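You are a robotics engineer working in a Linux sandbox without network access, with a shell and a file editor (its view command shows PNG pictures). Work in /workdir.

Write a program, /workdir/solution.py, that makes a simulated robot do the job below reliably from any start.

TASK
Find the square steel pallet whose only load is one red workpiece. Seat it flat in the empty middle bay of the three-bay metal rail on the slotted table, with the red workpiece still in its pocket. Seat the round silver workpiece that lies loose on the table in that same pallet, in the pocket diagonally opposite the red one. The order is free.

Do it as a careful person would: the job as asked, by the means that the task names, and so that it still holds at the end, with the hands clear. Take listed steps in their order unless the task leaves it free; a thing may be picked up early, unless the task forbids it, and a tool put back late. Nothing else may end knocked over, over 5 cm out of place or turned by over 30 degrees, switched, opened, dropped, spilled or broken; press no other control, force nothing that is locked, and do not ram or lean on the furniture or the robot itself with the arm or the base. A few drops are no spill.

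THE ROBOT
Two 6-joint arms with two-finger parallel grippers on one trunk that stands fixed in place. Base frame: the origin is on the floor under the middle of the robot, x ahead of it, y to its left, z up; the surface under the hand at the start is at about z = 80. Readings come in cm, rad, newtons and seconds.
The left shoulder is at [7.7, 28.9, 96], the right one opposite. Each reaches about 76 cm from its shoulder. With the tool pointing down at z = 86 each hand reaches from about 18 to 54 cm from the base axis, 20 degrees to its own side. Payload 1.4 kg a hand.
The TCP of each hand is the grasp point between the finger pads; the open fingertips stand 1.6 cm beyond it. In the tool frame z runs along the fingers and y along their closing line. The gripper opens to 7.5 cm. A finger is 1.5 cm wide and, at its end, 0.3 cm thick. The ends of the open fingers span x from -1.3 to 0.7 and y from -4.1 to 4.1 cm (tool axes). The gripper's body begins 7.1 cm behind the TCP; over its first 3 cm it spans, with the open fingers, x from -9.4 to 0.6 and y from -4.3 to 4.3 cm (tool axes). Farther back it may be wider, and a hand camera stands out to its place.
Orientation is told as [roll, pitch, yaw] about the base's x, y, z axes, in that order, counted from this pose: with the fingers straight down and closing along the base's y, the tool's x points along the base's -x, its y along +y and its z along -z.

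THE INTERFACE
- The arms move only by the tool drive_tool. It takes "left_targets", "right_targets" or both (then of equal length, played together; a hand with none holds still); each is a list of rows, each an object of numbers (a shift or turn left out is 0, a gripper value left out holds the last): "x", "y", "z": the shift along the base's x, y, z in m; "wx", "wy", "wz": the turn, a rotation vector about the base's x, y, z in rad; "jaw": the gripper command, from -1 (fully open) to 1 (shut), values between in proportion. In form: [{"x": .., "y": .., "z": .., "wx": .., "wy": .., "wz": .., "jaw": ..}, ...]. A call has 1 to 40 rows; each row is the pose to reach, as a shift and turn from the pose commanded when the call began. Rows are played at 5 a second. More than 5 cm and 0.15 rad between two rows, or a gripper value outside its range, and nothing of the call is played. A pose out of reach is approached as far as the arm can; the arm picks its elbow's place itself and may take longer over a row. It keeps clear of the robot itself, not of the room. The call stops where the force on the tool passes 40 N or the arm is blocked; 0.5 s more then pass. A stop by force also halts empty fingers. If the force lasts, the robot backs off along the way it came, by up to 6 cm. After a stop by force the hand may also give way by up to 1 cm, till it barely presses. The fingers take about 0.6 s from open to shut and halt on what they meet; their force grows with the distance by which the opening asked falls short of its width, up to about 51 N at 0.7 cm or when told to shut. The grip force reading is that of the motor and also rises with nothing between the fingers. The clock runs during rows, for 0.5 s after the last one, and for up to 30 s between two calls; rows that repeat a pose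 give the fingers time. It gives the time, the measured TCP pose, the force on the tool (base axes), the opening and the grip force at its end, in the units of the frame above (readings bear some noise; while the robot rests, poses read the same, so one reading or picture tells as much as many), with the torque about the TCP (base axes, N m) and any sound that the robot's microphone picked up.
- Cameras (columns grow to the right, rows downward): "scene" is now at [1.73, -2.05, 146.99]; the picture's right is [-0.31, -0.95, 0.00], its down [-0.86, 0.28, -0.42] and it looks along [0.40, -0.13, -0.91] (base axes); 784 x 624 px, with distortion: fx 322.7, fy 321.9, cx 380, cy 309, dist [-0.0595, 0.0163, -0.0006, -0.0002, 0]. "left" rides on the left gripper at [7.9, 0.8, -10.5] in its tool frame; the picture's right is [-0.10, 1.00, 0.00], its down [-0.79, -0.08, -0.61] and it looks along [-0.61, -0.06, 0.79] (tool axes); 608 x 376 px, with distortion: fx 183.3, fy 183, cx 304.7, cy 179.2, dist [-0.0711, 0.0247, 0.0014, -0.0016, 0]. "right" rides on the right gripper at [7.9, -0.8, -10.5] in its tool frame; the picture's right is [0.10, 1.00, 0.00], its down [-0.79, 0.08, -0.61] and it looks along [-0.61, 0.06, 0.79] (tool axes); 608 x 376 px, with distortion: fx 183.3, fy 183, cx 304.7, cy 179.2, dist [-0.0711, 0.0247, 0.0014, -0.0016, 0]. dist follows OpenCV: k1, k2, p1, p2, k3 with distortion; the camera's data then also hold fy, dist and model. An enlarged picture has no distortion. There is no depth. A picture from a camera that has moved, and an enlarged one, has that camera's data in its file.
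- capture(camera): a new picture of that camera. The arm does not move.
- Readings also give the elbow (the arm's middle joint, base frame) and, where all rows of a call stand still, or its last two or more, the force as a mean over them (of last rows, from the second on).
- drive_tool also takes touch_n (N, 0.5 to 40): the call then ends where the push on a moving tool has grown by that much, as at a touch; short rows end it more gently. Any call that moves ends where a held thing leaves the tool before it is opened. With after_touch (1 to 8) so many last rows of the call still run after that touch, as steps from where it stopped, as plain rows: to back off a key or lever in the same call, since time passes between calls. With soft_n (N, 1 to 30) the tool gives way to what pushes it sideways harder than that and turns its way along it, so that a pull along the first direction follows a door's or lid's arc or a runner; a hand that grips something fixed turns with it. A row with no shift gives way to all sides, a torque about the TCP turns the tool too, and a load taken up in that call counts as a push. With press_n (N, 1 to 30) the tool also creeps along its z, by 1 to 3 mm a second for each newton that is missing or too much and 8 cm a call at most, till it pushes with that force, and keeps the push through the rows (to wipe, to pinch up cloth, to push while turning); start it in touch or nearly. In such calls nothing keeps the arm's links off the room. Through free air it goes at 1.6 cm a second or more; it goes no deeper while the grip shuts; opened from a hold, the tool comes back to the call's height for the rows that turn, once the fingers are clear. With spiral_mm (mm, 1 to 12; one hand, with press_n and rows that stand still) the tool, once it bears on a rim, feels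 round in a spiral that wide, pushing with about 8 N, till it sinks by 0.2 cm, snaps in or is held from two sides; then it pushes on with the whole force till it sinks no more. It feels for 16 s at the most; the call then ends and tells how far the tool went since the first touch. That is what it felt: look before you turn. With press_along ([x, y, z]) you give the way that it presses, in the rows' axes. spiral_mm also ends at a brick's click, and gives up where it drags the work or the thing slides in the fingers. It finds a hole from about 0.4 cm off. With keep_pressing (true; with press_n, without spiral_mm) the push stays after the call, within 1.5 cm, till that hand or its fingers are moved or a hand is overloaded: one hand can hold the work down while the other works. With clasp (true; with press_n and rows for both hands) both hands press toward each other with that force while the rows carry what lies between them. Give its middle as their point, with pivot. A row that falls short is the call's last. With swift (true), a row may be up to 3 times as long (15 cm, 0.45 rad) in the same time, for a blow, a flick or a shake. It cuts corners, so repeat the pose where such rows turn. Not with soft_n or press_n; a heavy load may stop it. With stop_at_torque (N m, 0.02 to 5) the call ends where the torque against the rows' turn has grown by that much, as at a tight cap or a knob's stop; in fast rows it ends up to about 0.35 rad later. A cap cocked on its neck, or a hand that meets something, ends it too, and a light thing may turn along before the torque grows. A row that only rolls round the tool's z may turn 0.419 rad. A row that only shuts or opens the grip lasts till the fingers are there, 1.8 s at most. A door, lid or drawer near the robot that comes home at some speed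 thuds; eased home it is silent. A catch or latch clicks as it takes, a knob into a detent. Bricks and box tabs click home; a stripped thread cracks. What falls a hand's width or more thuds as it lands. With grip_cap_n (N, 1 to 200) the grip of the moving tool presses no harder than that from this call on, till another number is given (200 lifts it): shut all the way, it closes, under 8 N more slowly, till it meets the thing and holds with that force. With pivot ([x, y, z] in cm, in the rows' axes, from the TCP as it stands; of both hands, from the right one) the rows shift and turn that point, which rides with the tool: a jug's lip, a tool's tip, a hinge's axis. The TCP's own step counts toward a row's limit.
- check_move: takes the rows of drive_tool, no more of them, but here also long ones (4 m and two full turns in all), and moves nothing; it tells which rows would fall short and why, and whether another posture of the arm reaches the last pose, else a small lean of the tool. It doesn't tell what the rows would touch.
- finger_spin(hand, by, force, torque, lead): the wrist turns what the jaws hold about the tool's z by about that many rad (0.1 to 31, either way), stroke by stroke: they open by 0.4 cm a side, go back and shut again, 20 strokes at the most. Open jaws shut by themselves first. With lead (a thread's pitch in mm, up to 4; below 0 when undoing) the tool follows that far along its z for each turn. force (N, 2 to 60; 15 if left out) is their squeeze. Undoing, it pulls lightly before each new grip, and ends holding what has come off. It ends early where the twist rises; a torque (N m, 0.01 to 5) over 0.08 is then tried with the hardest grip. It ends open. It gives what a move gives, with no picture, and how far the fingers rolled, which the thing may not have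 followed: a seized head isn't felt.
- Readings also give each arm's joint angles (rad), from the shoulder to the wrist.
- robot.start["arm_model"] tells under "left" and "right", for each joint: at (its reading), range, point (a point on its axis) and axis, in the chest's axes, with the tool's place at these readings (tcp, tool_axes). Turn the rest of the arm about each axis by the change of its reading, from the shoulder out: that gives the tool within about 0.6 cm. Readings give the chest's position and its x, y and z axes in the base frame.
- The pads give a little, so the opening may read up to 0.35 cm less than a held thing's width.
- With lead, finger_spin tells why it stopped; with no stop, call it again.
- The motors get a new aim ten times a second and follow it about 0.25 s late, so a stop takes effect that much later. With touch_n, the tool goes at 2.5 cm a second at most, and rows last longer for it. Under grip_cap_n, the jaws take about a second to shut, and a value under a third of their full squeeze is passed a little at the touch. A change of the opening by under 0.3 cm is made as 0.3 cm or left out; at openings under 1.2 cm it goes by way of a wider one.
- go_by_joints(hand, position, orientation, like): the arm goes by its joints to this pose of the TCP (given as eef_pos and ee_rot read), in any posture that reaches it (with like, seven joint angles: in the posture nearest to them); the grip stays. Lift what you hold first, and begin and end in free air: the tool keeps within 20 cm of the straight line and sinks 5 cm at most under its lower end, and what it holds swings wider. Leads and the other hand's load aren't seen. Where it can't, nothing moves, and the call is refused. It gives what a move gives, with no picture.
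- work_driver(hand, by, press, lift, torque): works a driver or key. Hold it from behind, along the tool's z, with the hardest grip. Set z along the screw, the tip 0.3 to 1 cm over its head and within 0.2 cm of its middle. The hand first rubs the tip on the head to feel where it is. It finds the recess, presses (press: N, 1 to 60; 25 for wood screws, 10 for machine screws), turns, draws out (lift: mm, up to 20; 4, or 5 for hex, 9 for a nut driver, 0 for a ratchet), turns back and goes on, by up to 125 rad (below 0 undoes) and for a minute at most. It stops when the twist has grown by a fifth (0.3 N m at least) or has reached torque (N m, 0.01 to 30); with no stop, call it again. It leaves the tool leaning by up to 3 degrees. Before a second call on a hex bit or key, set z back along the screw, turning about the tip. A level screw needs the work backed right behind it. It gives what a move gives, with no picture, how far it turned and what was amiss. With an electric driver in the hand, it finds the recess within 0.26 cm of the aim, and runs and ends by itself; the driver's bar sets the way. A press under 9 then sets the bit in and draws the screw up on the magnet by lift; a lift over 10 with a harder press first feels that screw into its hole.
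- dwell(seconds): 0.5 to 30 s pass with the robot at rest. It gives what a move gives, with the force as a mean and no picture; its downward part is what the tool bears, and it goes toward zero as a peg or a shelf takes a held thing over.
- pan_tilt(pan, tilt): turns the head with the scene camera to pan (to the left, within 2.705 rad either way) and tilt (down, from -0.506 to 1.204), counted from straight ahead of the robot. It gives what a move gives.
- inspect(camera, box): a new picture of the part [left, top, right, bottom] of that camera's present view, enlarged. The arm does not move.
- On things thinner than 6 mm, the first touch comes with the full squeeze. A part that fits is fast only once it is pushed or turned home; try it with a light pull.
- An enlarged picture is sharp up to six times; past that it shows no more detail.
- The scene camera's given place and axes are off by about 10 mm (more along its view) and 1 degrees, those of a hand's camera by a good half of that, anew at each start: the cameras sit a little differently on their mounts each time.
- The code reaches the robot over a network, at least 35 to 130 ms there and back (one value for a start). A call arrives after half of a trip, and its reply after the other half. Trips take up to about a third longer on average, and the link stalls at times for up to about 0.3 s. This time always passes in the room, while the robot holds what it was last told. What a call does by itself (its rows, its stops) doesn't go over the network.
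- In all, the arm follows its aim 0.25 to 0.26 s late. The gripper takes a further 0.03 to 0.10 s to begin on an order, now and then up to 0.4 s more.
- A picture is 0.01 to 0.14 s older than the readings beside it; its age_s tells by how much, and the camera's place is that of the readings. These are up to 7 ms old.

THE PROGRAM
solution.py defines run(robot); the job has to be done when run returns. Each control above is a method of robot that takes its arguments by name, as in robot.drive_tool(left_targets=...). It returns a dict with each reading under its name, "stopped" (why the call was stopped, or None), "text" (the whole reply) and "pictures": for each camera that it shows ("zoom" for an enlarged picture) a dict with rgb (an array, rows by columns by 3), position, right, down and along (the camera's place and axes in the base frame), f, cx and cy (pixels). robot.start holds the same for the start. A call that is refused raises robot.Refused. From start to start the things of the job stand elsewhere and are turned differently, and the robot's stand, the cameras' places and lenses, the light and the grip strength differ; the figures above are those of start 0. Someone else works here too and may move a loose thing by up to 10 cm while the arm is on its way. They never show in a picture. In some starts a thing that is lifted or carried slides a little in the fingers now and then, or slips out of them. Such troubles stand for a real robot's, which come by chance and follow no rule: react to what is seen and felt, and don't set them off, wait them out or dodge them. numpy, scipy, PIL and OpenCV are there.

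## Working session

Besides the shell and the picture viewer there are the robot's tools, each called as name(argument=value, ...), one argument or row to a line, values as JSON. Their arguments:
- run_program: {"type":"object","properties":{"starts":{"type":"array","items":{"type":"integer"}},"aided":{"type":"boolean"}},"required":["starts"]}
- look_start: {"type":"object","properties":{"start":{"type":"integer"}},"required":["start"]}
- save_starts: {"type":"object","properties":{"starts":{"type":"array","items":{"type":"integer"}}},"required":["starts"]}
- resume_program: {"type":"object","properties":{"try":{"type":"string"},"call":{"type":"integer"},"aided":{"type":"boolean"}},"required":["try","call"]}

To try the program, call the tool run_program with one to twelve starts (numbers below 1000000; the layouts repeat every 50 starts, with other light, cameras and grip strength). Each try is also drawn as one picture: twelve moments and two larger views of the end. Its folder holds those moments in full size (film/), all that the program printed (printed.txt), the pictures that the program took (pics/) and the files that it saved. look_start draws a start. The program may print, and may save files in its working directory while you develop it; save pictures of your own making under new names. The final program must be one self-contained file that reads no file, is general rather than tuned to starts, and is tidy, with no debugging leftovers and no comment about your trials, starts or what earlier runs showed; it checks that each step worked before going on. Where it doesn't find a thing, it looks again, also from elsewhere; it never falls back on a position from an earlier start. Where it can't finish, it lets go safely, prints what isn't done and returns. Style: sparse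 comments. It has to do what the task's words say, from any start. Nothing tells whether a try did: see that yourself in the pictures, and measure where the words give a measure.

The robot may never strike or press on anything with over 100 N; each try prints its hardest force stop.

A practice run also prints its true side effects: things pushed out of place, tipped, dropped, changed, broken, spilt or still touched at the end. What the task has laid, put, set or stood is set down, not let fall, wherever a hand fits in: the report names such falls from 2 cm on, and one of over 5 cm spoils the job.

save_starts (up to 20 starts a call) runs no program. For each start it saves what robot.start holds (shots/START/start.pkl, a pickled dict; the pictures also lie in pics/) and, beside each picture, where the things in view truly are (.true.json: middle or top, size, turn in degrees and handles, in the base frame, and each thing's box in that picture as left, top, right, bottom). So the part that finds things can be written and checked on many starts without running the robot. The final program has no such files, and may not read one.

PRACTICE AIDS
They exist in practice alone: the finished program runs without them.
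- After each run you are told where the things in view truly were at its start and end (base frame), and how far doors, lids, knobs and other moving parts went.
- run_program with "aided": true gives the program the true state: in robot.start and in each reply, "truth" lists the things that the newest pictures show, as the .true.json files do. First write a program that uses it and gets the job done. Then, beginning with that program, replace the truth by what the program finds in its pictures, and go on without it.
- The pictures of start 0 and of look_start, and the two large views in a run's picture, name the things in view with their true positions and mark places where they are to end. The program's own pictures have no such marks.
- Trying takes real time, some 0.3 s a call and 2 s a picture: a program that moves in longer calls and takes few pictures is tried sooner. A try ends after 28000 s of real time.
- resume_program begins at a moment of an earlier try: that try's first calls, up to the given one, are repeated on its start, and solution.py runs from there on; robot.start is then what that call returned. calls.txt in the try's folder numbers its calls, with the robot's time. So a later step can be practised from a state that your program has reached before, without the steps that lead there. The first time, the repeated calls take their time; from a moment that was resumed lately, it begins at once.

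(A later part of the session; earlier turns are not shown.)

View /workdir/runs/026_start40/film.png

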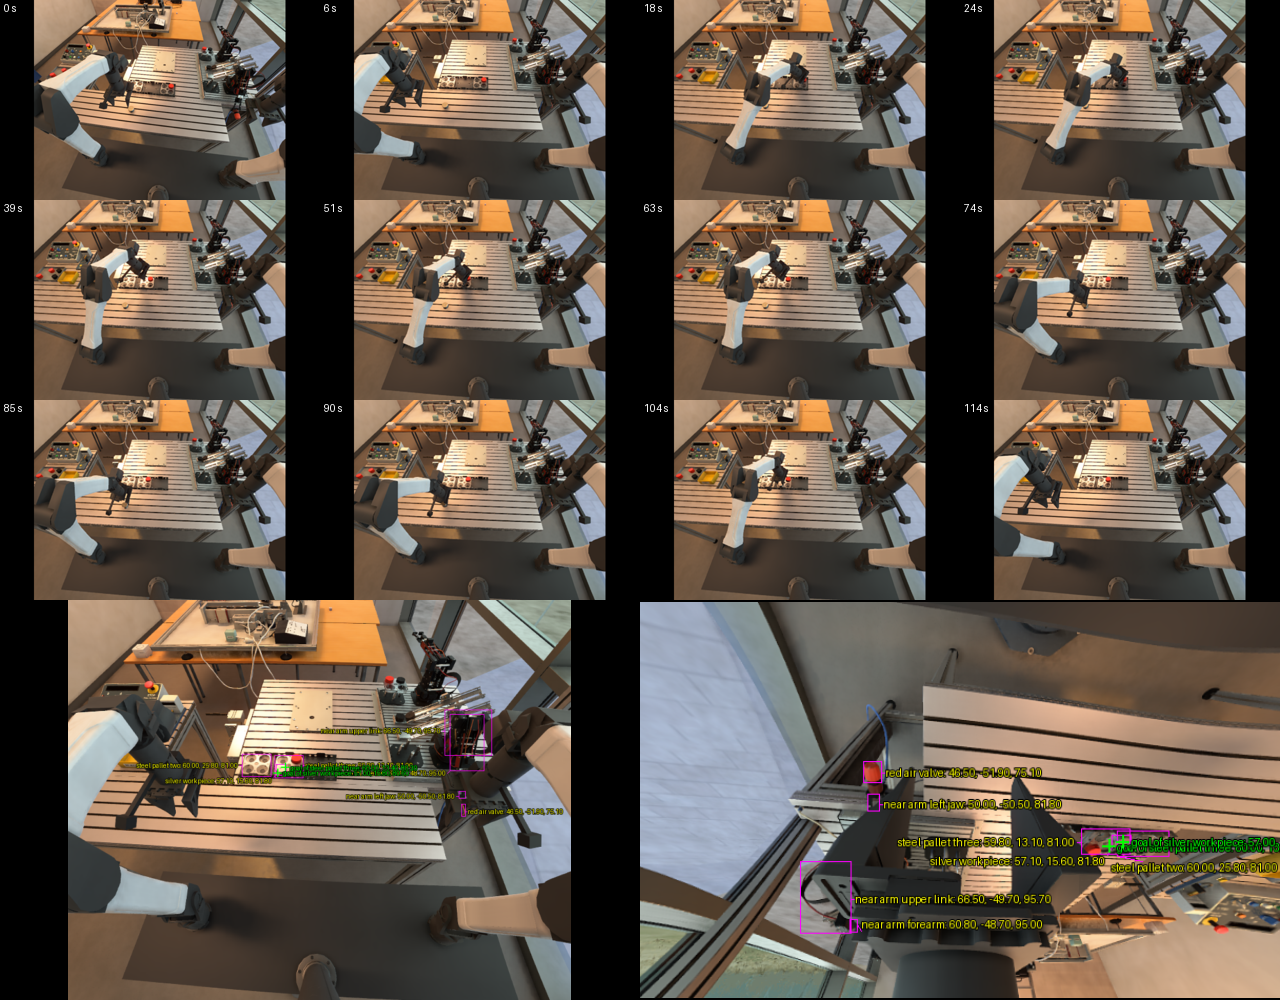

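```bash
cd /workdir/runs; ls 026_start40 026_start40/film; for s in 40 41 43 44; do echo == $s; grep -n -i "left the tool" -B2 -A1 026_start$s/calls.txt | cut -c1-260; done
```

```text
026_start40:
calls.txt
film
film.png
pics
printed.txt
solution.py

026_start40/film:
00_0s.png
01_6s.png
02_18s.png
03_24s.png
04_39s.png
05_51s.png
06_63s.png
07_74s.png
08_85s.png
09_90s.png
10_104s.png
11_114s.png
== 40
== 41
== 43
== 44
```

```bash
cd /workdir/runs; for s in 40 42 43; do ls 026_start$s/pics | grep png | tail -4; done; head -50 026_start41/calls.txt | cut -c1-200
```

```text
096_zoom.png
099_zoom.png
100_zoom.png
101_zoom.png
064_zoom.png
067_zoom.png
068_zoom.png
069_zoom.png
080_zoom.png
083_zoom.png
084_zoom.png
085_zoom.png
1 0.1 s inspect
2 0.4 s inspect
3 2.9 s drive_tool
4 4.8 s drive_tool
5 6.0 s pan_tilt
6 6.0 s capture
7 6.1 s inspect
8 7.5 s inspect
9 8.7 s inspect
10 12.6 s drive_tool
11 12.7 s inspect
12 15.5 s drive_tool
13 15.5 s inspect
14 17.5 s drive_tool
15 18.8 s drive_tool
16 18.9 s inspect
17 20.6 s drive_tool
18 22.4 s drive_tool
19 23.4 s drive_tool
20 23.4 s inspect
21 26.4 s drive_tool
22 29.7 s drive_tool
23 29.8 s inspect
24 29.9 s inspect
25 31.6 s inspect
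26 35.4 s drive_tool
27 35.5 s inspect
28 37.6 s drive_tool
29 37.7 s inspect
30 39.7 s drive_tool
31 41.0 s drive_tool
32 41.1 s inspect
33 42.8 s drive_tool
34 44.4 s drive_tool
35 44.4 s inspect
36 47.8 s drive_tool
37 47.8 s inspect
38 50.0 s drive_tool
39 50.9 s drive_tool
40 52.3 s drive_tool
41 53.3 s drive_tool
42 54.4 s drive_tool
43 56.6 s drive_tool
44 56.6 s inspect
45 59.5 s drive_tool
46 59.6 s inspect
47 61.3 s drive_tool
48 61.4 s inspect
49 63.3 s drive_tool
50 63.3 s inspect
```

```bash
cd /workdir/runs; python3 -c "
from PIL import Image
import glob
ims=[]
for s in (40,41,42,43,44):
    fs=sorted(glob.glob('026_start%d/pics/*_zoom.png'%s))[-3:]
    ims.append([Image.open(f).convert('RGB') for f in fs])
W,H=420,300
m=Image.new('RGB',(3*W,5*H))
for r,row in enumerate(ims):
    for c,i in enumerate(row):
        i.thumbnail((W,H)); m.paste(i,(c*W,r*H))
m.save('/workdir/pics/m1.png')
"
```

```text
(no output)
```

View /workdir/pics/m1.png

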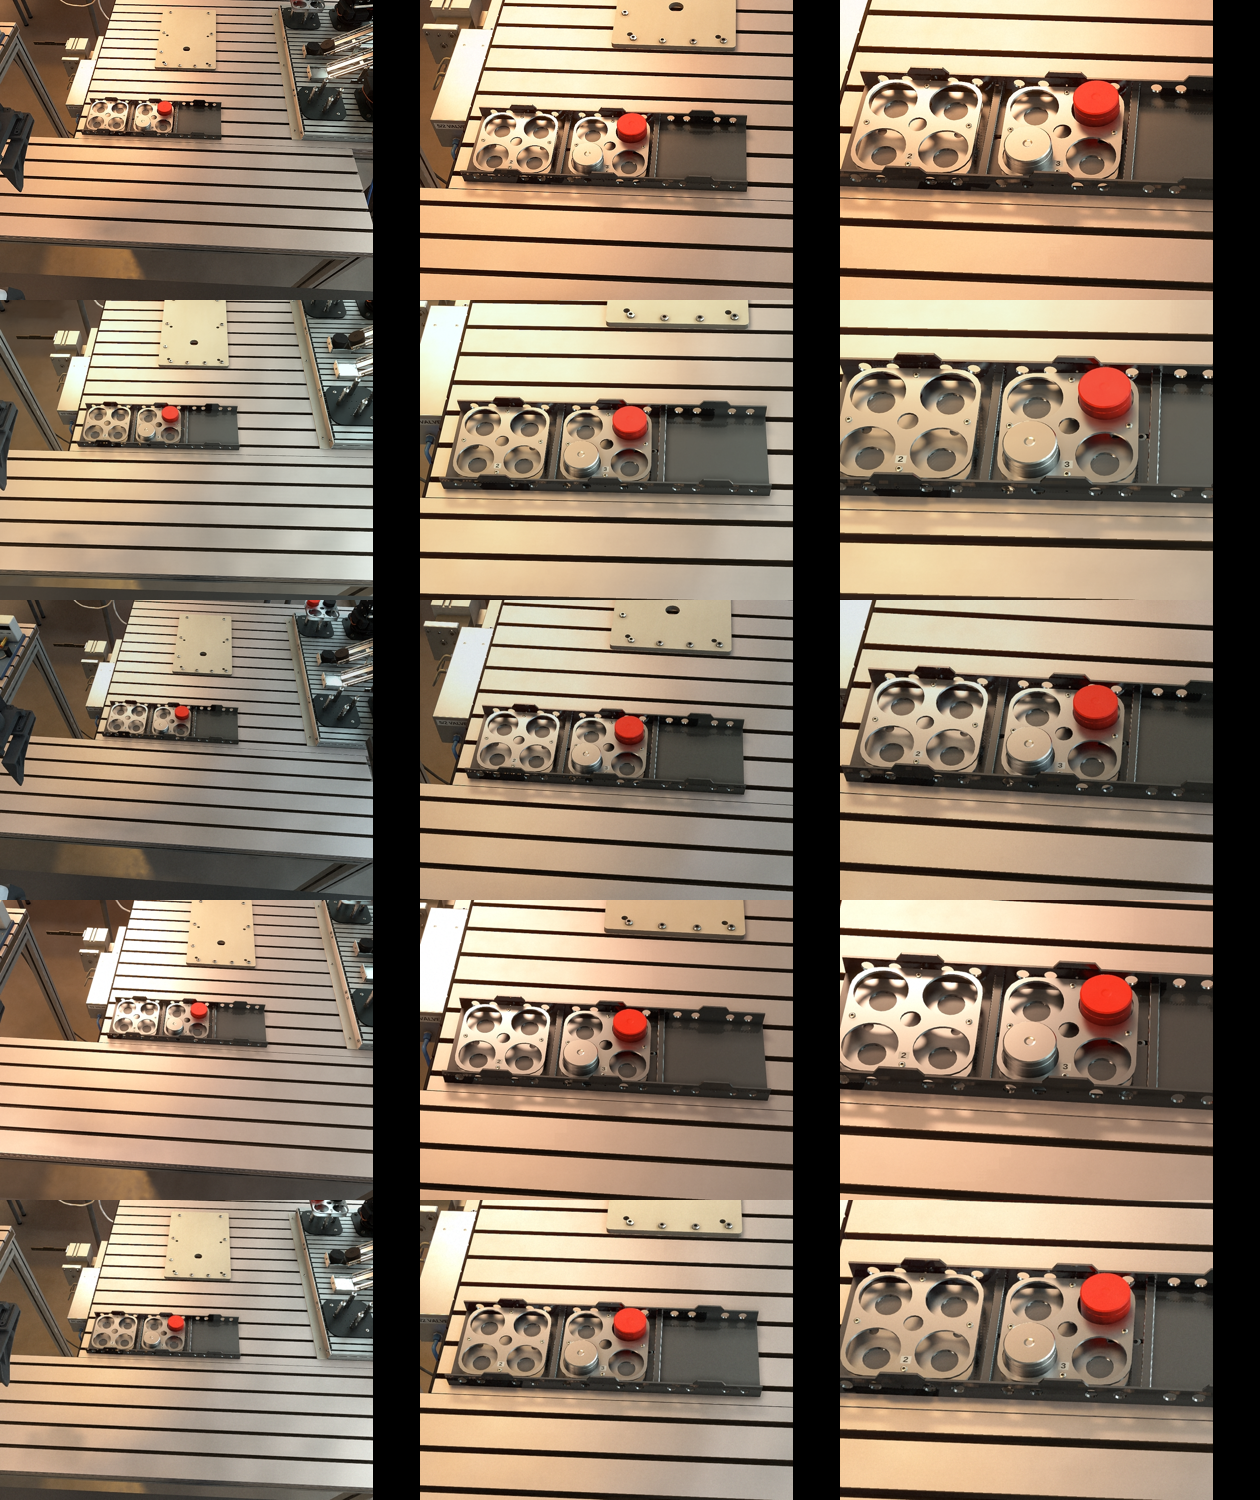

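run_program(
  starts=[45,46,47,48,49],
)

```text
start 45: the program ran to its end; ended at 100 s after 72 calls; force stops 0; side effects: none; picture: runs/027_start45/film.png
truly, at the start (base frame, cm): steel pallet three middle [55.0, -9.0, 81.0], turned -90.0 degrees; middle rail bay top [55.0, 3.4, 80.3], turned -90.0 degrees; silver workpiece middle [39.2, -14.3, 81.2], turned 20.0 degrees; front left pocket of pallet three top [52.3, -6.3, 80.6], turned -90.0 degrees; steel pallet two middle [55.0, 15.8, 81.0], turned -90.0 degrees; red workpiece middle [57.7, -11.7, 81.8], turned -90.0 degrees
truly, at the end (base frame, cm): steel pallet three middle [54.8, 3.4, 81.0], turned -88.0 degrees; middle rail bay top [55.0, 3.4, 80.3], turned -90.0 degrees; silver workpiece middle [52.1, 5.9, 81.8], turned 45.0 degrees; front left pocket of pallet three top [52.0, 6.1, 80.6], turned -88.0 degrees; near arm right jaw middle [45.0, -56.9, 81.8], slid to -0.0 (shut -0.4, open 1.7); near arm wrist middle [48.7, -58.7, 86.6], turned to 2.0 degrees (shut -60.0, open 70.0); steel pallet two middle [55.0, 15.8, 81.0], turned -90.0 degrees; near arm left jaw middle [45.0, -60.5, 81.8], slid to -0.0 (shut -0.4, open 1.7); near arm forearm middle [55.8, -58.7, 95.0], turned to 48.0 degrees (shut -30.0, open 60.0); red air valve middle [41.5, -61.9, 75.1], turned to 0.0 degrees (shut 0.0, open 90.0); near arm upper link middle [61.5, -59.7, 95.7], turned to 0.0 degrees (shut -12.0, open 40.0)
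truly, parts that move: near arm right jaw slides from -4 (shut) to 17 (open) mm: -0 at the start, -0 to -0 on the way, -0 at the end; near arm wrist turns from -60 (shut) to 70 (open) degrees: 2 at the start, 2 to 2 on the way, 2 at the end; near arm left jaw slides from -4 (shut) to 17 (open) mm: -0 at the start, -0 to -0 on the way, -0 at the end; near arm forearm turns from -30 (shut) to 60 (open) degrees: 48 at the start, 48 to 48 on the way, 48 at the end; red air valve turns from 0 (shut) to 90 (open) degrees: 0 at the start, 0 to 0 on the way, 0 at the end; near arm upper link turns from -12 (shut) to 40 (open) degrees: 0 at the start, 0 to 0 on the way, 0 at the end
Looking again: the left arm stopped (stopped in row 7 (left hand): the held thing left the tool; the commanded pose is now the measured one)
Done: the pallet lies in the middle bay with both workpieces in their pockets.

start 46: the program ran to its end; ended at 75 s after 56 calls; force stops 0; side effects: none; picture: runs/027_start46/film.png
truly, at the start (base frame, cm): steel pallet three middle [55.0, -4.0, 81.0], turned -90.0 degrees; middle rail bay top [55.0, 8.4, 80.3], turned -90.0 degrees; silver workpiece middle [32.5, 16.2, 81.2], turned 101.0 degrees; front left pocket of pallet three top [52.3, -1.3, 80.6], turned -90.0 degrees; near arm right jaw middle [45.0, -51.9, 81.8], slid to -0.0 (shut -0.4, open 1.7); near arm wrist middle [48.8, -53.7, 86.6], turned to 2.0 degrees (shut -60.0, open 70.0); near arm left jaw middle [45.0, -55.5, 81.8], slid to -0.0 (shut -0.4, open 1.7); near arm forearm middle [55.8, -53.7, 95.0], turned to 48.0 degrees (shut -30.0, open 60.0); red air valve middle [41.5, -56.8, 75.1], turned to 0.0 degrees (shut 0.0, open 90.0); steel pallet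 two middle [55.0, 20.8, 81.0], turned -90.0 degrees; near arm upper link middle [61.5, -54.7, 95.7], turned to 0.0 degrees (shut -12.0, open 40.0); near arm turret middle [62.6, -53.3, 87.1], turned to 0.0 degrees (shut -110.0, open 12.0); red workpiece middle [57.7, -6.7, 81.8], turned -90.0 degrees
truly, at the end (base frame, cm): steel pallet three middle [54.9, 8.4, 81.0], turned -90.0 degrees; middle rail bay top [55.0, 8.4, 80.3], turned -90.0 degrees; silver workpiece middle [52.4, 11.1, 81.8], turned 105.0 degrees; front left pocket of pallet three top [52.2, 11.1, 80.6], turned -90.0 degrees; near arm right jaw middle [45.0, -51.9, 81.8], slid to -0.0 (shut -0.4, open 1.7); near arm wrist middle [48.8, -53.7, 86.6], turned to 2.0 degrees (shut -60.0, open 70.0); near arm left jaw middle [45.0, -55.5, 81.8], slid to -0.0 (shut -0.4, open 1.7); near arm forearm middle [55.8, -53.7, 95.0], turned to 48.0 degrees (shut -30.0, open 60.0); steel pallet two middle [55.0, 20.8, 81.0], turned -90.0 degrees; red air valve middle [41.5, -56.8, 75.1], turned to 0.0 degrees (shut 0.0, open 90.0); near arm upper link middle [61.5, -54.7, 95.7], turned to 0.0 degrees (shut -12.0, open 40.0); near arm turret middle [62.6, -53.3, 87.1], turned to 0.0 degrees (shut -110.0, open 12.0)
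truly, parts that move: near arm right jaw slides from -4 (shut) to 17 (open) mm: -0 at the start, -0 to -0 on the way, -0 at the end; near arm wrist turns from -60 (shut) to 70 (open) degrees: 2 at the start, 2 to 2 on the way, 2 at the end; near arm left jaw slides from -4 (shut) to 17 (open) mm: -0 at the start, -0 to -0 on the way, -0 at the end; near arm forearm turns from -30 (shut) to 60 (open) degrees: 48 at the start, 48 to 48 on the way, 48 at the end; red air valve turns from 0 (shut) to 90 (open) degrees: 0 at the start, 0 to 0 on the way, 0 at the end; near arm upper link turns from -12 (shut) to 40 (open) degrees: 0 at the start, 0 to 0 on the way, 0 at the end; near arm turret turns from -110 (shut) to 12 (open) degrees: 0 at the start, 0 to 0 on the way, 0 at the end
Done: the pallet lies in the middle bay with both workpieces in their pockets.

start 47: the program ran to its end; ended at 92 s after 65 calls; force stops 0; side effects: none; picture: runs/027_start47/film.png
truly, at the start (base frame, cm): steel pallet three middle [60.0, -9.0, 81.0], turned -90.0 degrees; middle rail bay top [60.0, 3.4, 80.3], turned -90.0 degrees; silver workpiece middle [29.9, 3.7, 81.2], turned -45.0 degrees; front left pocket of pallet three top [57.3, -6.3, 80.6], turned -90.0 degrees; steel pallet two middle [60.0, 15.8, 81.0], turned -90.0 degrees; red workpiece middle [62.7, -11.7, 81.8], turned -90.0 degrees
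truly, at the end (base frame, cm): steel pallet three middle [60.0, 3.2, 81.0], turned -89.0 degrees; middle rail bay top [60.0, 3.4, 80.3], turned -90.0 degrees; silver workpiece middle [57.4, 5.8, 81.8], turned -28.0 degrees; front left pocket of pallet three top [57.3, 5.9, 80.6], turned -89.0 degrees; near arm right jaw middle [50.0, -56.9, 81.8], slid to -0.0 (shut -0.4, open 1.7); near arm wrist middle [53.7, -58.7, 86.6], turned to 2.0 degrees (shut -60.0, open 70.0); near arm left jaw middle [50.0, -60.5, 81.8], slid to -0.0 (shut -0.4, open 1.7); steel pallet two middle [60.0, 15.8, 81.0], turned -90.0 degrees; near arm forearm middle [60.8, -58.7, 95.0], turned to 48.0 degrees (shut -30.0, open 60.0); red air valve middle [46.5, -61.9, 75.1], turned to 0.0 degrees (shut 0.0, open 90.0)
truly, parts that move: near arm right jaw slides from -4 (shut) to 17 (open) mm: -0 at the start, -0 to -0 on the way, -0 at the end; near arm wrist turns from -60 (shut) to 70 (open) degrees: 2 at the start, 2 to 2 on the way, 2 at the end; near arm left jaw slides from -4 (shut) to 17 (open) mm: -0 at the start, -0 to -0 on the way, -0 at the end; near arm forearm turns from -30 (shut) to 60 (open) degrees: 48 at the start, 48 to 48 on the way, 48 at the end; red air valve turns from 0 (shut) to 90 (open) degrees: 0 at the start, 0 to 0 on the way, 0 at the end
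Looking again: the hand camera does not show the silver workpiece where it should be
Done: the pallet lies in the middle bay with both workpieces in their pockets.

start 48: the program ran to its end; ended at 103 s after 75 calls; force stops 0; side effects: none; picture: runs/027_start48/film.png
truly, at the start (base frame, cm): steel pallet three middle [60.0, -4.0, 81.0], turned -90.0 degrees; middle rail bay top [60.0, 8.4, 80.3], turned -90.0 degrees; silver workpiece middle [50.3, 7.4, 81.2], turned 52.0 degrees; front left pocket of pallet three top [57.3, -1.3, 80.6], turned -90.0 degrees; steel pallet two middle [60.0, 20.8, 81.0], turned -90.0 degrees; red workpiece middle [62.7, -6.7, 81.8], turned -90.0 degrees
truly, at the end (base frame, cm): steel pallet three middle [59.9, 8.5, 81.0], turned -90.0 degrees; middle rail bay top [60.0, 8.4, 80.3], turned -90.0 degrees; silver workpiece middle [57.3, 11.1, 81.8], turned 61.0 degrees; front left pocket of pallet three top [57.2, 11.2, 80.6], turned -90.0 degrees; near arm right jaw middle [50.0, -51.9, 81.8], slid to -0.0 (shut -0.4, open 1.7); near arm left jaw middle [50.0, -55.5, 81.8], slid to -0.0 (shut -0.4, open 1.7); near arm forearm middle [60.8, -53.7, 95.0], turned to 48.0 degrees (shut -30.0, open 60.0); steel pallet two middle [60.0, 20.8, 81.0], turned -90.0 degrees; red air valve middle [46.5, -56.9, 75.1], turned to 0.0 degrees (shut 0.0, open 90.0)
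truly, parts that move: near arm right jaw slides from -4 (shut) to 17 (open) mm: -0 at the start, -0 to -0 on the way, -0 at the end; near arm wrist turns from -60 (shut) to 70 (open) degrees: 2 at the start, 2 to 2 on the way, 2 at the end; near arm left jaw slides from -4 (shut) to 17 (open) mm: -0 at the start, -0 to -0 on the way, -0 at the end; near arm forearm turns from -30 (shut) to 60 (open) degrees: 48 at the start, 48 to 48 on the way, 48 at the end; red air valve turns from 0 (shut) to 90 (open) degrees: 0 at the start, 0 to 0 on the way, 0 at the end
Looking again: the left arm stopped (stopped in row 6 (left hand): the held thing left the tool; the commanded pose is now the measured one)
Done: the pallet lies in the middle bay with both workpieces in their pockets.

start 49: the program ran to its end; ended at 126 s after 89 calls; force stops 0; side effects: none; picture: runs/027_start49/film.png
truly, at the start (base frame, cm): steel pallet three middle [65.0, -4.0, 81.0], turned -90.0 degrees; middle rail bay top [65.0, 8.4, 80.3], turned -90.0 degrees; silver workpiece middle [36.3, 3.9, 81.2], turned 86.0 degrees; front left pocket of pallet three top [62.3, -1.3, 80.6], turned -90.0 degrees; steel pallet two middle [65.0, 20.8, 81.0], turned -90.0 degrees; red workpiece middle [67.7, -6.7, 81.8], turned -90.0 degrees
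truly, at the end (base frame, cm): steel pallet three middle [65.3, 8.4, 81.0], turned -89.0 degrees; middle rail bay top [65.0, 8.4, 80.3], turned -90.0 degrees; silver workpiece middle [62.7, 11.2, 81.8], turned 106.0 degrees; front left pocket of pallet three top [62.6, 11.1, 80.6], turned -89.0 degrees; near arm right jaw middle [55.0, -51.9, 81.8], slid to -0.0 (shut -0.4, open 1.7); near arm wrist middle [58.7, -53.7, 86.6], turned to 2.0 degrees (shut -60.0, open 70.0); near arm left jaw middle [55.0, -55.5, 81.8], slid to -0.0 (shut -0.4, open 1.7); red air valve middle [51.5, -56.9, 75.1], turned to 0.0 degrees (shut 0.0, open 90.0); near arm forearm middle [65.8, -53.7, 95.0], turned to 48.0 degrees (shut -30.0, open 60.0)
truly, parts that move: near arm right jaw slides from -4 (shut) to 17 (open) mm: -0 at the start, -0 to -0 on the way, -0 at the end; near arm wrist turns from -60 (shut) to 70 (open) degrees: 2 at the start, 2 to 2 on the way, 2 at the end; near arm left jaw slides from -4 (shut) to 17 (open) mm: -0 at the start, -0 to -0 on the way, -0 at the end; red air valve turns from 0 (shut) to 90 (open) degrees: 0 at the start, 0 to 0 on the way, 0 at the end; near arm forearm turns from -30 (shut) to 60 (open) degrees: 48 at the start, 48 to 48 on the way, 48 at the end
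Looking again: the left arm stopped (stopped in row 5 (left hand): the held thing left the tool; the commanded pose is now the measured one)
Looking again: the left arm stopped (stopped in row 11 (left hand): the held thing left the tool; the commanded pose is now the measured one)
Done: the pallet lies in the middle bay with both workpieces in their pockets.
```

```bash
cd /workdir/runs; python3 -c "
from PIL import Image
import glob
ims=[]
for s in (45,46,47,48,49):
    f=sorted(glob.glob('027_start%d/pics/*_zoom.png'%s))[-1]
    ims.append(Image.open(f).convert('RGB'))
W,H=520,415
m=Image.new('RGB',(3*W,2*H))
for k,i in enumerate(ims):
    i.thumbnail((W,H)); m.paste(i,((k%3)*W,(k//3)*H))
m.save('/workdir/pics/m1.png')
"; for d in 026_start4[0134] 027_start4[589]; do echo == $d; cat $d/printed.txt | cut -c1-200; done; cd /workdir; grep -n "grip_cap\|jaw" solution.py | head -40
```

```text
== 026_start40
Looking again: the left arm stopped (stopped in row 14 (left hand): the held thing left the tool; the commanded pose is now the measured one)
Looking again: the left arm stopped (stopped in row 4 (left hand): the held thing left the tool; the commanded pose is now the measured one)
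Done: the pallet lies in the middle bay with both workpieces in their pockets.
== 026_start41
Looking again: the left arm stopped (stopped in row 7 (left hand): the held thing left the tool; the commanded pose is now the measured one)
Done: the pallet lies in the middle bay with both workpieces in their pockets.
== 026_start43
Looking again: the left arm stopped (stopped in row 7 (left hand): the held thing left the tool; the commanded pose is now the measured one)
Done: the pallet lies in the middle bay with both workpieces in their pockets.
== 026_start44
Looking again: the left arm stopped (stopped in row 7 (left hand): the held thing left the tool; the commanded pose is now the measured one)
Done: the pallet lies in the middle bay with both workpieces in their pockets.
== 027_start45
Looking again: the left arm stopped (stopped in row 7 (left hand): the held thing left the tool; the commanded pose is now the measured one)
Done: the pallet lies in the middle bay with both workpieces in their pockets.
== 027_start48
Looking again: the left arm stopped (stopped in row 6 (left hand): the held thing left the tool; the commanded pose is now the measured one)
Done: the pallet lies in the middle bay with both workpieces in their pockets.
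== 027_start49
Looking again: the left arm stopped (stopped in row 5 (left hand): the held thing left the tool; the commanded pose is now the measured one)
Looking again: the left arm stopped (stopped in row 11 (left hand): the held thing left the tool; the commanded pose is now the measured one)
Done: the pallet lies in the middle bay with both workpieces in their pockets.
657:                rows[0]['jaw'], self.shut = 1 - 2 * width / OPEN, width == 0
```

View /workdir/pics/m1.png

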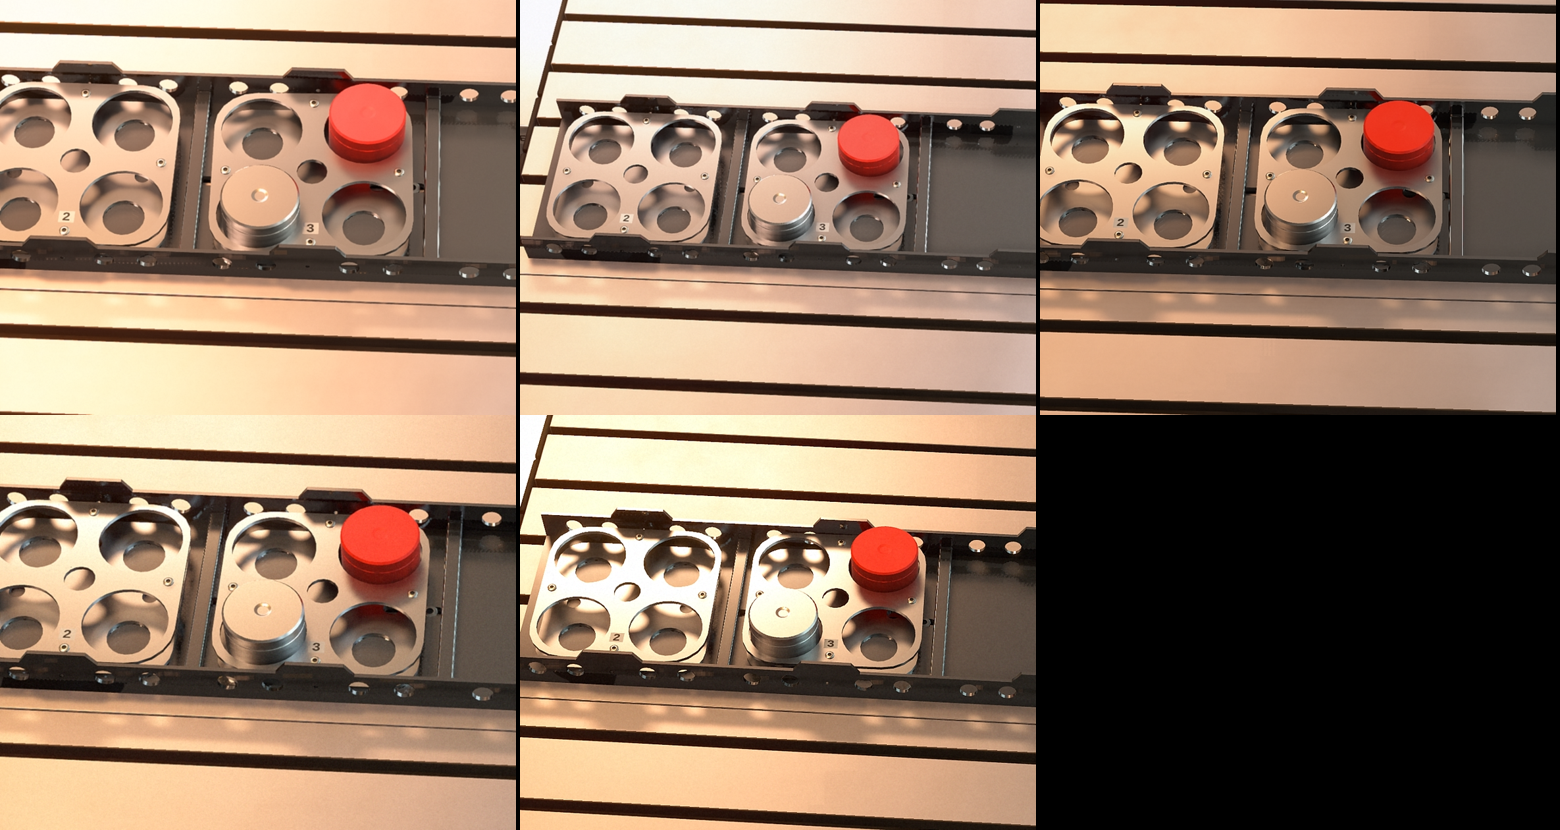

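```bash
cd /workdir/runs; for d in 015* 016* 021* 022* 023* 024* 025* 026* 027*; do echo -n "$d: "; grep -c "held thing left" $d/printed.txt | tr '\n' ' '; grep -o "row [0-9]*" $d/printed.txt | tr '\n' ' '; echo; done; cd /workdir; sed -n 590,760p solution.py
```

```text
015_start0: 0 
015_start1: 0 
015_start4: 0 
015_start9: 2 row 3 row 7 
016_start10: 0 
016_start11: 0 
016_start12: 0 
016_start16: 0 
016_start2: 0 
016_start29: 0 
016_start5: 0 
016_start6: 1 row 14 
016_start7: 0 
016_start8: 1 row 1 
021_start17: 0 
021_start19: 0 
021_start22: 0 
021_start23: 1 row 4 
021_start24: 0 
021_start26: 0 
021_start28: 0 
021_start31: 1 row 12 
022_start54: 0 
022_start69: 0 
022_start76: 0 
022_start88: 0 
023_start32: 0 
023_start33: 1 row 5 
023_start36: 0 
023_start39: 0 
023_start68: 0 
023_start80: 0 
024_start34: 1 row 12 
024_start70: 0 
024_start77: 0 
025_start26: 0 
026_start40: 2 row 14 row 4 
026_start41: 1 row 7 
026_start42: 0 
026_start43: 1 row 7 
026_start44: 1 row 7 
027_start45: 1 row 7 
027_start46: 0 
027_start47: 0 
027_start48: 1 row 6 
027_start49: 2 row 5 row 11 
        self.robot, self.name = robot, name
        self.chain, self.lens = Chain(robot.start, name), robot.start['pictures'][name]
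        self.bend, self.shift, self.sag, self.side = np.zeros(6), np.zeros(3), np.zeros(6), np.zeros(6)
        self.located, self.shut, self.load, self.rest = False, False, 0.0, None
        self.read(robot.start)
        self.command = self.chain.forward(self.q)[0]
        self.mount = inv(self.command) @ camera_of(self.lens)

    def read(self, reply):
        self.q = np.array(reply[self.name + '_joint angles'])[self.chain.used]
        self.width = reply[self.name + '_gripper_width']

    @property
    def hand(self):
        return pose(self.shift) @ self.chain.forward(self.q + self.bend)[0]

    def bearing(self, X):
        """The heading from the shoulder toward this pose."""
        x, y = X[:2, 3] - self.chain.points[0, :2]
        return np.clip(np.arctan2(y, x), -0.8, 0.8)

    def joints_for(self, H, q):
        q, reached = self.chain.inverse(pose(-self.shift) @ H, q + self.bend)
        return q - self.bend, reached

    def reaches(self, poses, elbow=0.6):
        q = self.chain.home
        for H in poses:
            q, reached = self.joints_for(H, q)
            if not reached or q[2] < elbow or (np.abs(q[:, None] - self.chain.range).min() < 0.1):
                return False
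        return True

    def seen_at(self, H):
        """Takes the hand to be at this pose."""
        for _ in range(3):
            X, J = self.chain.forward(self.q + self.bend)
            self.bend[3:] += np.linalg.lstsq(J[3:, 3:], gap(H, X)[3:], rcond=0.05)[0]
        self.shift = H[:3, 3] - self.chain.forward(self.q + self.bend)[0][:3, 3]

    def calibrate(self):
        """Finds the camera's place on the hand from the sight of the fingers."""
        shot = enlarged(self.robot, self.name, self.lens, self.mount, [0, 0, 0.8], 90)
        X, hit = shot.fit(finger_edges(self.width), np.eye(4), [0.5, 0.4, 0.5, 0.008, 0.008, 0.008], tries=6000)
        if hit > 0.5:
            self.mount = inv(X) @ self.mount
        return hit > 0.5

    def look(self, point, half=160):
        shot = enlarged(self.robot, self.name, self.lens, self.hand @ self.mount, point, half)
        shot.hiders = [(finger_hides(self.width, side), self.hand) for side in (-1, 1)]
        return shot

    def lead(self, q, side):
        """The pose to command so that friction and weight leave the joints at q."""
        lift = self.load * GIVE * self.chain.forward(q)[1][2]
        return self.chain.forward(q + self.sag + lift + PLAY * side)[0]

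    def drive(self, commands, width=None):
        """Plays these command poses. False where one of them was out of reach."""
        poses = []
        for X in commands:
            poses += between(poses[-1] if poses else self.command, X, 4.5, 0.14)
        for k in range(0, len(poses), 40):
            steps = [gap(X, self.command) / [100, 100, 100, 1, 1, 1] for X in poses[k:k + 40]]
            rows = [dict(zip(('x', 'y', 'z', 'wx', 'wy', 'wz'), d.tolist())) for d in steps]
            if width is not None:
                rows[0]['jaw'], self.shut = 1 - 2 * width / OPEN, width == 0
            reply = self.robot.drive_tool(**{self.name + '_targets': rows})
            self.read(reply)
            self.command = poses[k + len(rows) - 1]
            if reply['stopped']:
                self.command = self.chain.forward(self.q)[0]
                raise Retry(f'the {self.name} arm stopped ({reply["stopped"]})')
            if 'out of reach' in reply['text']:
                self.command = self.lead(self.q, self.side)
                return False
        return True

    def move(self, *path, step=2.5, width=None, free=True):
        """Goes along straight lines, leading each joint by its friction. In free air it learns the joints' sag."""
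        commands, H, q, side = [], self.hand, self.q, self.side
        for goal in path:
            for H in between(H, goal, step, 0.04 * step):
                after = self.joints_for(H, q)[0]
                q, side = after, np.where(np.abs(after - q) > 0.0015, np.sign(after - q), side)
                commands.append(self.lead(q, side))
        self.side = side
        reached = self.drive(commands + commands[-1:], width)
        if free and reached:
            d = gap(H, self.hand)
            if norm(d[:3]) > 1.8 or norm(d[3:]) > 0.08:
                self.sag = np.zeros(6)
                raise Retry(f'something holds the {self.name} hand up')
            self.sag = np.clip(self.sag + 0.3 * (q - self.q), -MOST_SAG, MOST_SAG)

    def settle(self, H, within=0.25, tries=3, step=1.5):
        """Corrects the pose until it is near enough."""
        for _ in range(tries):
            d = gap(H, self.hand)
            if norm(d[:3]) < within and norm(d[3:]) < 0.1 * within:
                return True
            self.move(H, step=step)
        return norm(gap(H, self.hand)[:3]) < within

    def grip(self, width):
        self.drive([self.command] * 2, width)


# ---------------------------------------------------------------- the job

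HEAD_VIEWS = ((0.05, 1.0), (0.45, 1.0), (-0.35, 1.0), (0.05, 0.8), (0.05, 1.2))
ATTEMPTS = 24
PALLET_WEIGHT, PIECE_WEIGHT = 3.3, 0.8
POCKET_OPENING, PIECE_OPENING, RELEASE_OPENING = 4.9, 6.6, 5.4
EDGE_ON = 3.4  # from lower than this, a camera shows only the pallet's height and lean
CAMERA_FOOT = np.array([8.85, 0.0, -9.8])  # lowest edge of the hand camera, tool frame
FINGER_FOOT = line([0.7, 0, -2], CORNER, [-0.55, 0, 1.6], [-2.4, 0, -0.6])[:, :3]


def pinch(pallet, sign, tilt):
    """The hand pose with a finger in each of the pockets beside the red workpiece."""
    H = aim(UP * (POCKET_Z - 0.08), np.pi / 4 if sign > 0 else -3 * np.pi / 4, tilt)
    return pallet @ raised(H, 0, 1.2 * (np.pi / 4 - tilt))


def clasp(piece, heading, tilt):
    """The hand pose that holds a workpiece from its middle up."""
    point = put(piece, MIDDLE) - UP * (0.1 + 0.55 * np.sin(lean_of(piece)))
    return raised(aim(point, heading, tilt), 0, 0.9 * (np.pi / 4 - tilt))


class Job:
    def __init__(self, robot):
        self.robot = robot
        self.arms = [Arm(robot, name) for name in ('left', 'right')]
        self.rail = self.pallet = self.silver = self.head = None
        self.silver_seen_close = False

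    # ------------------------------------------------------------ state

    def bay_offset(self):
        """The pallet's offset from the nearest square seat in the middle bay, in the rail's axes."""
        X = inv(self.rail) @ self.pallet
        return gap(X, level(UP * FLOOR_Z, np.round(yaw_of(X) / (np.pi / 2)) * np.pi / 2))

    def pallet_seated(self):
        d = self.bay_offset()
        return abs(d[0]) < 0.65 and abs(d[1]) < 1.0 and d[2] < 0.2 and norm(d[3:5]) < 0.028

    def seat(self, yaw=0.0):
        return level(put(self.pallet, SEATS[2]), yaw)

    def silver_seated(self):
        d = self.silver[:3, 3] - self.seat()[:3, 3]
        return norm(d[:2]) < 0.45 and d[2] < 0.3 and lean_of(self.silver) < 0.12

    def hiders(self):
        return [(rail_hides, self.rail), (pallet_hides, self.pallet)]

    # ------------------------------------------------------------ the head camera

    def view(self, point, half):
        return enlarged(self.robot, 'scene', self.lens, self.cam, point, half)

    def survey(self, head):
        """Finds all three things. What has not moved keeps the place that a hand camera gave it."""
        if head != self.head:
            self.robot.pan_tilt(pan=head[0], tilt=head[1])
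            self.lens = self.robot.capture(camera='scene')['pictures']['scene']
            self.cam, self.head = camera_of(self.lens), None
```

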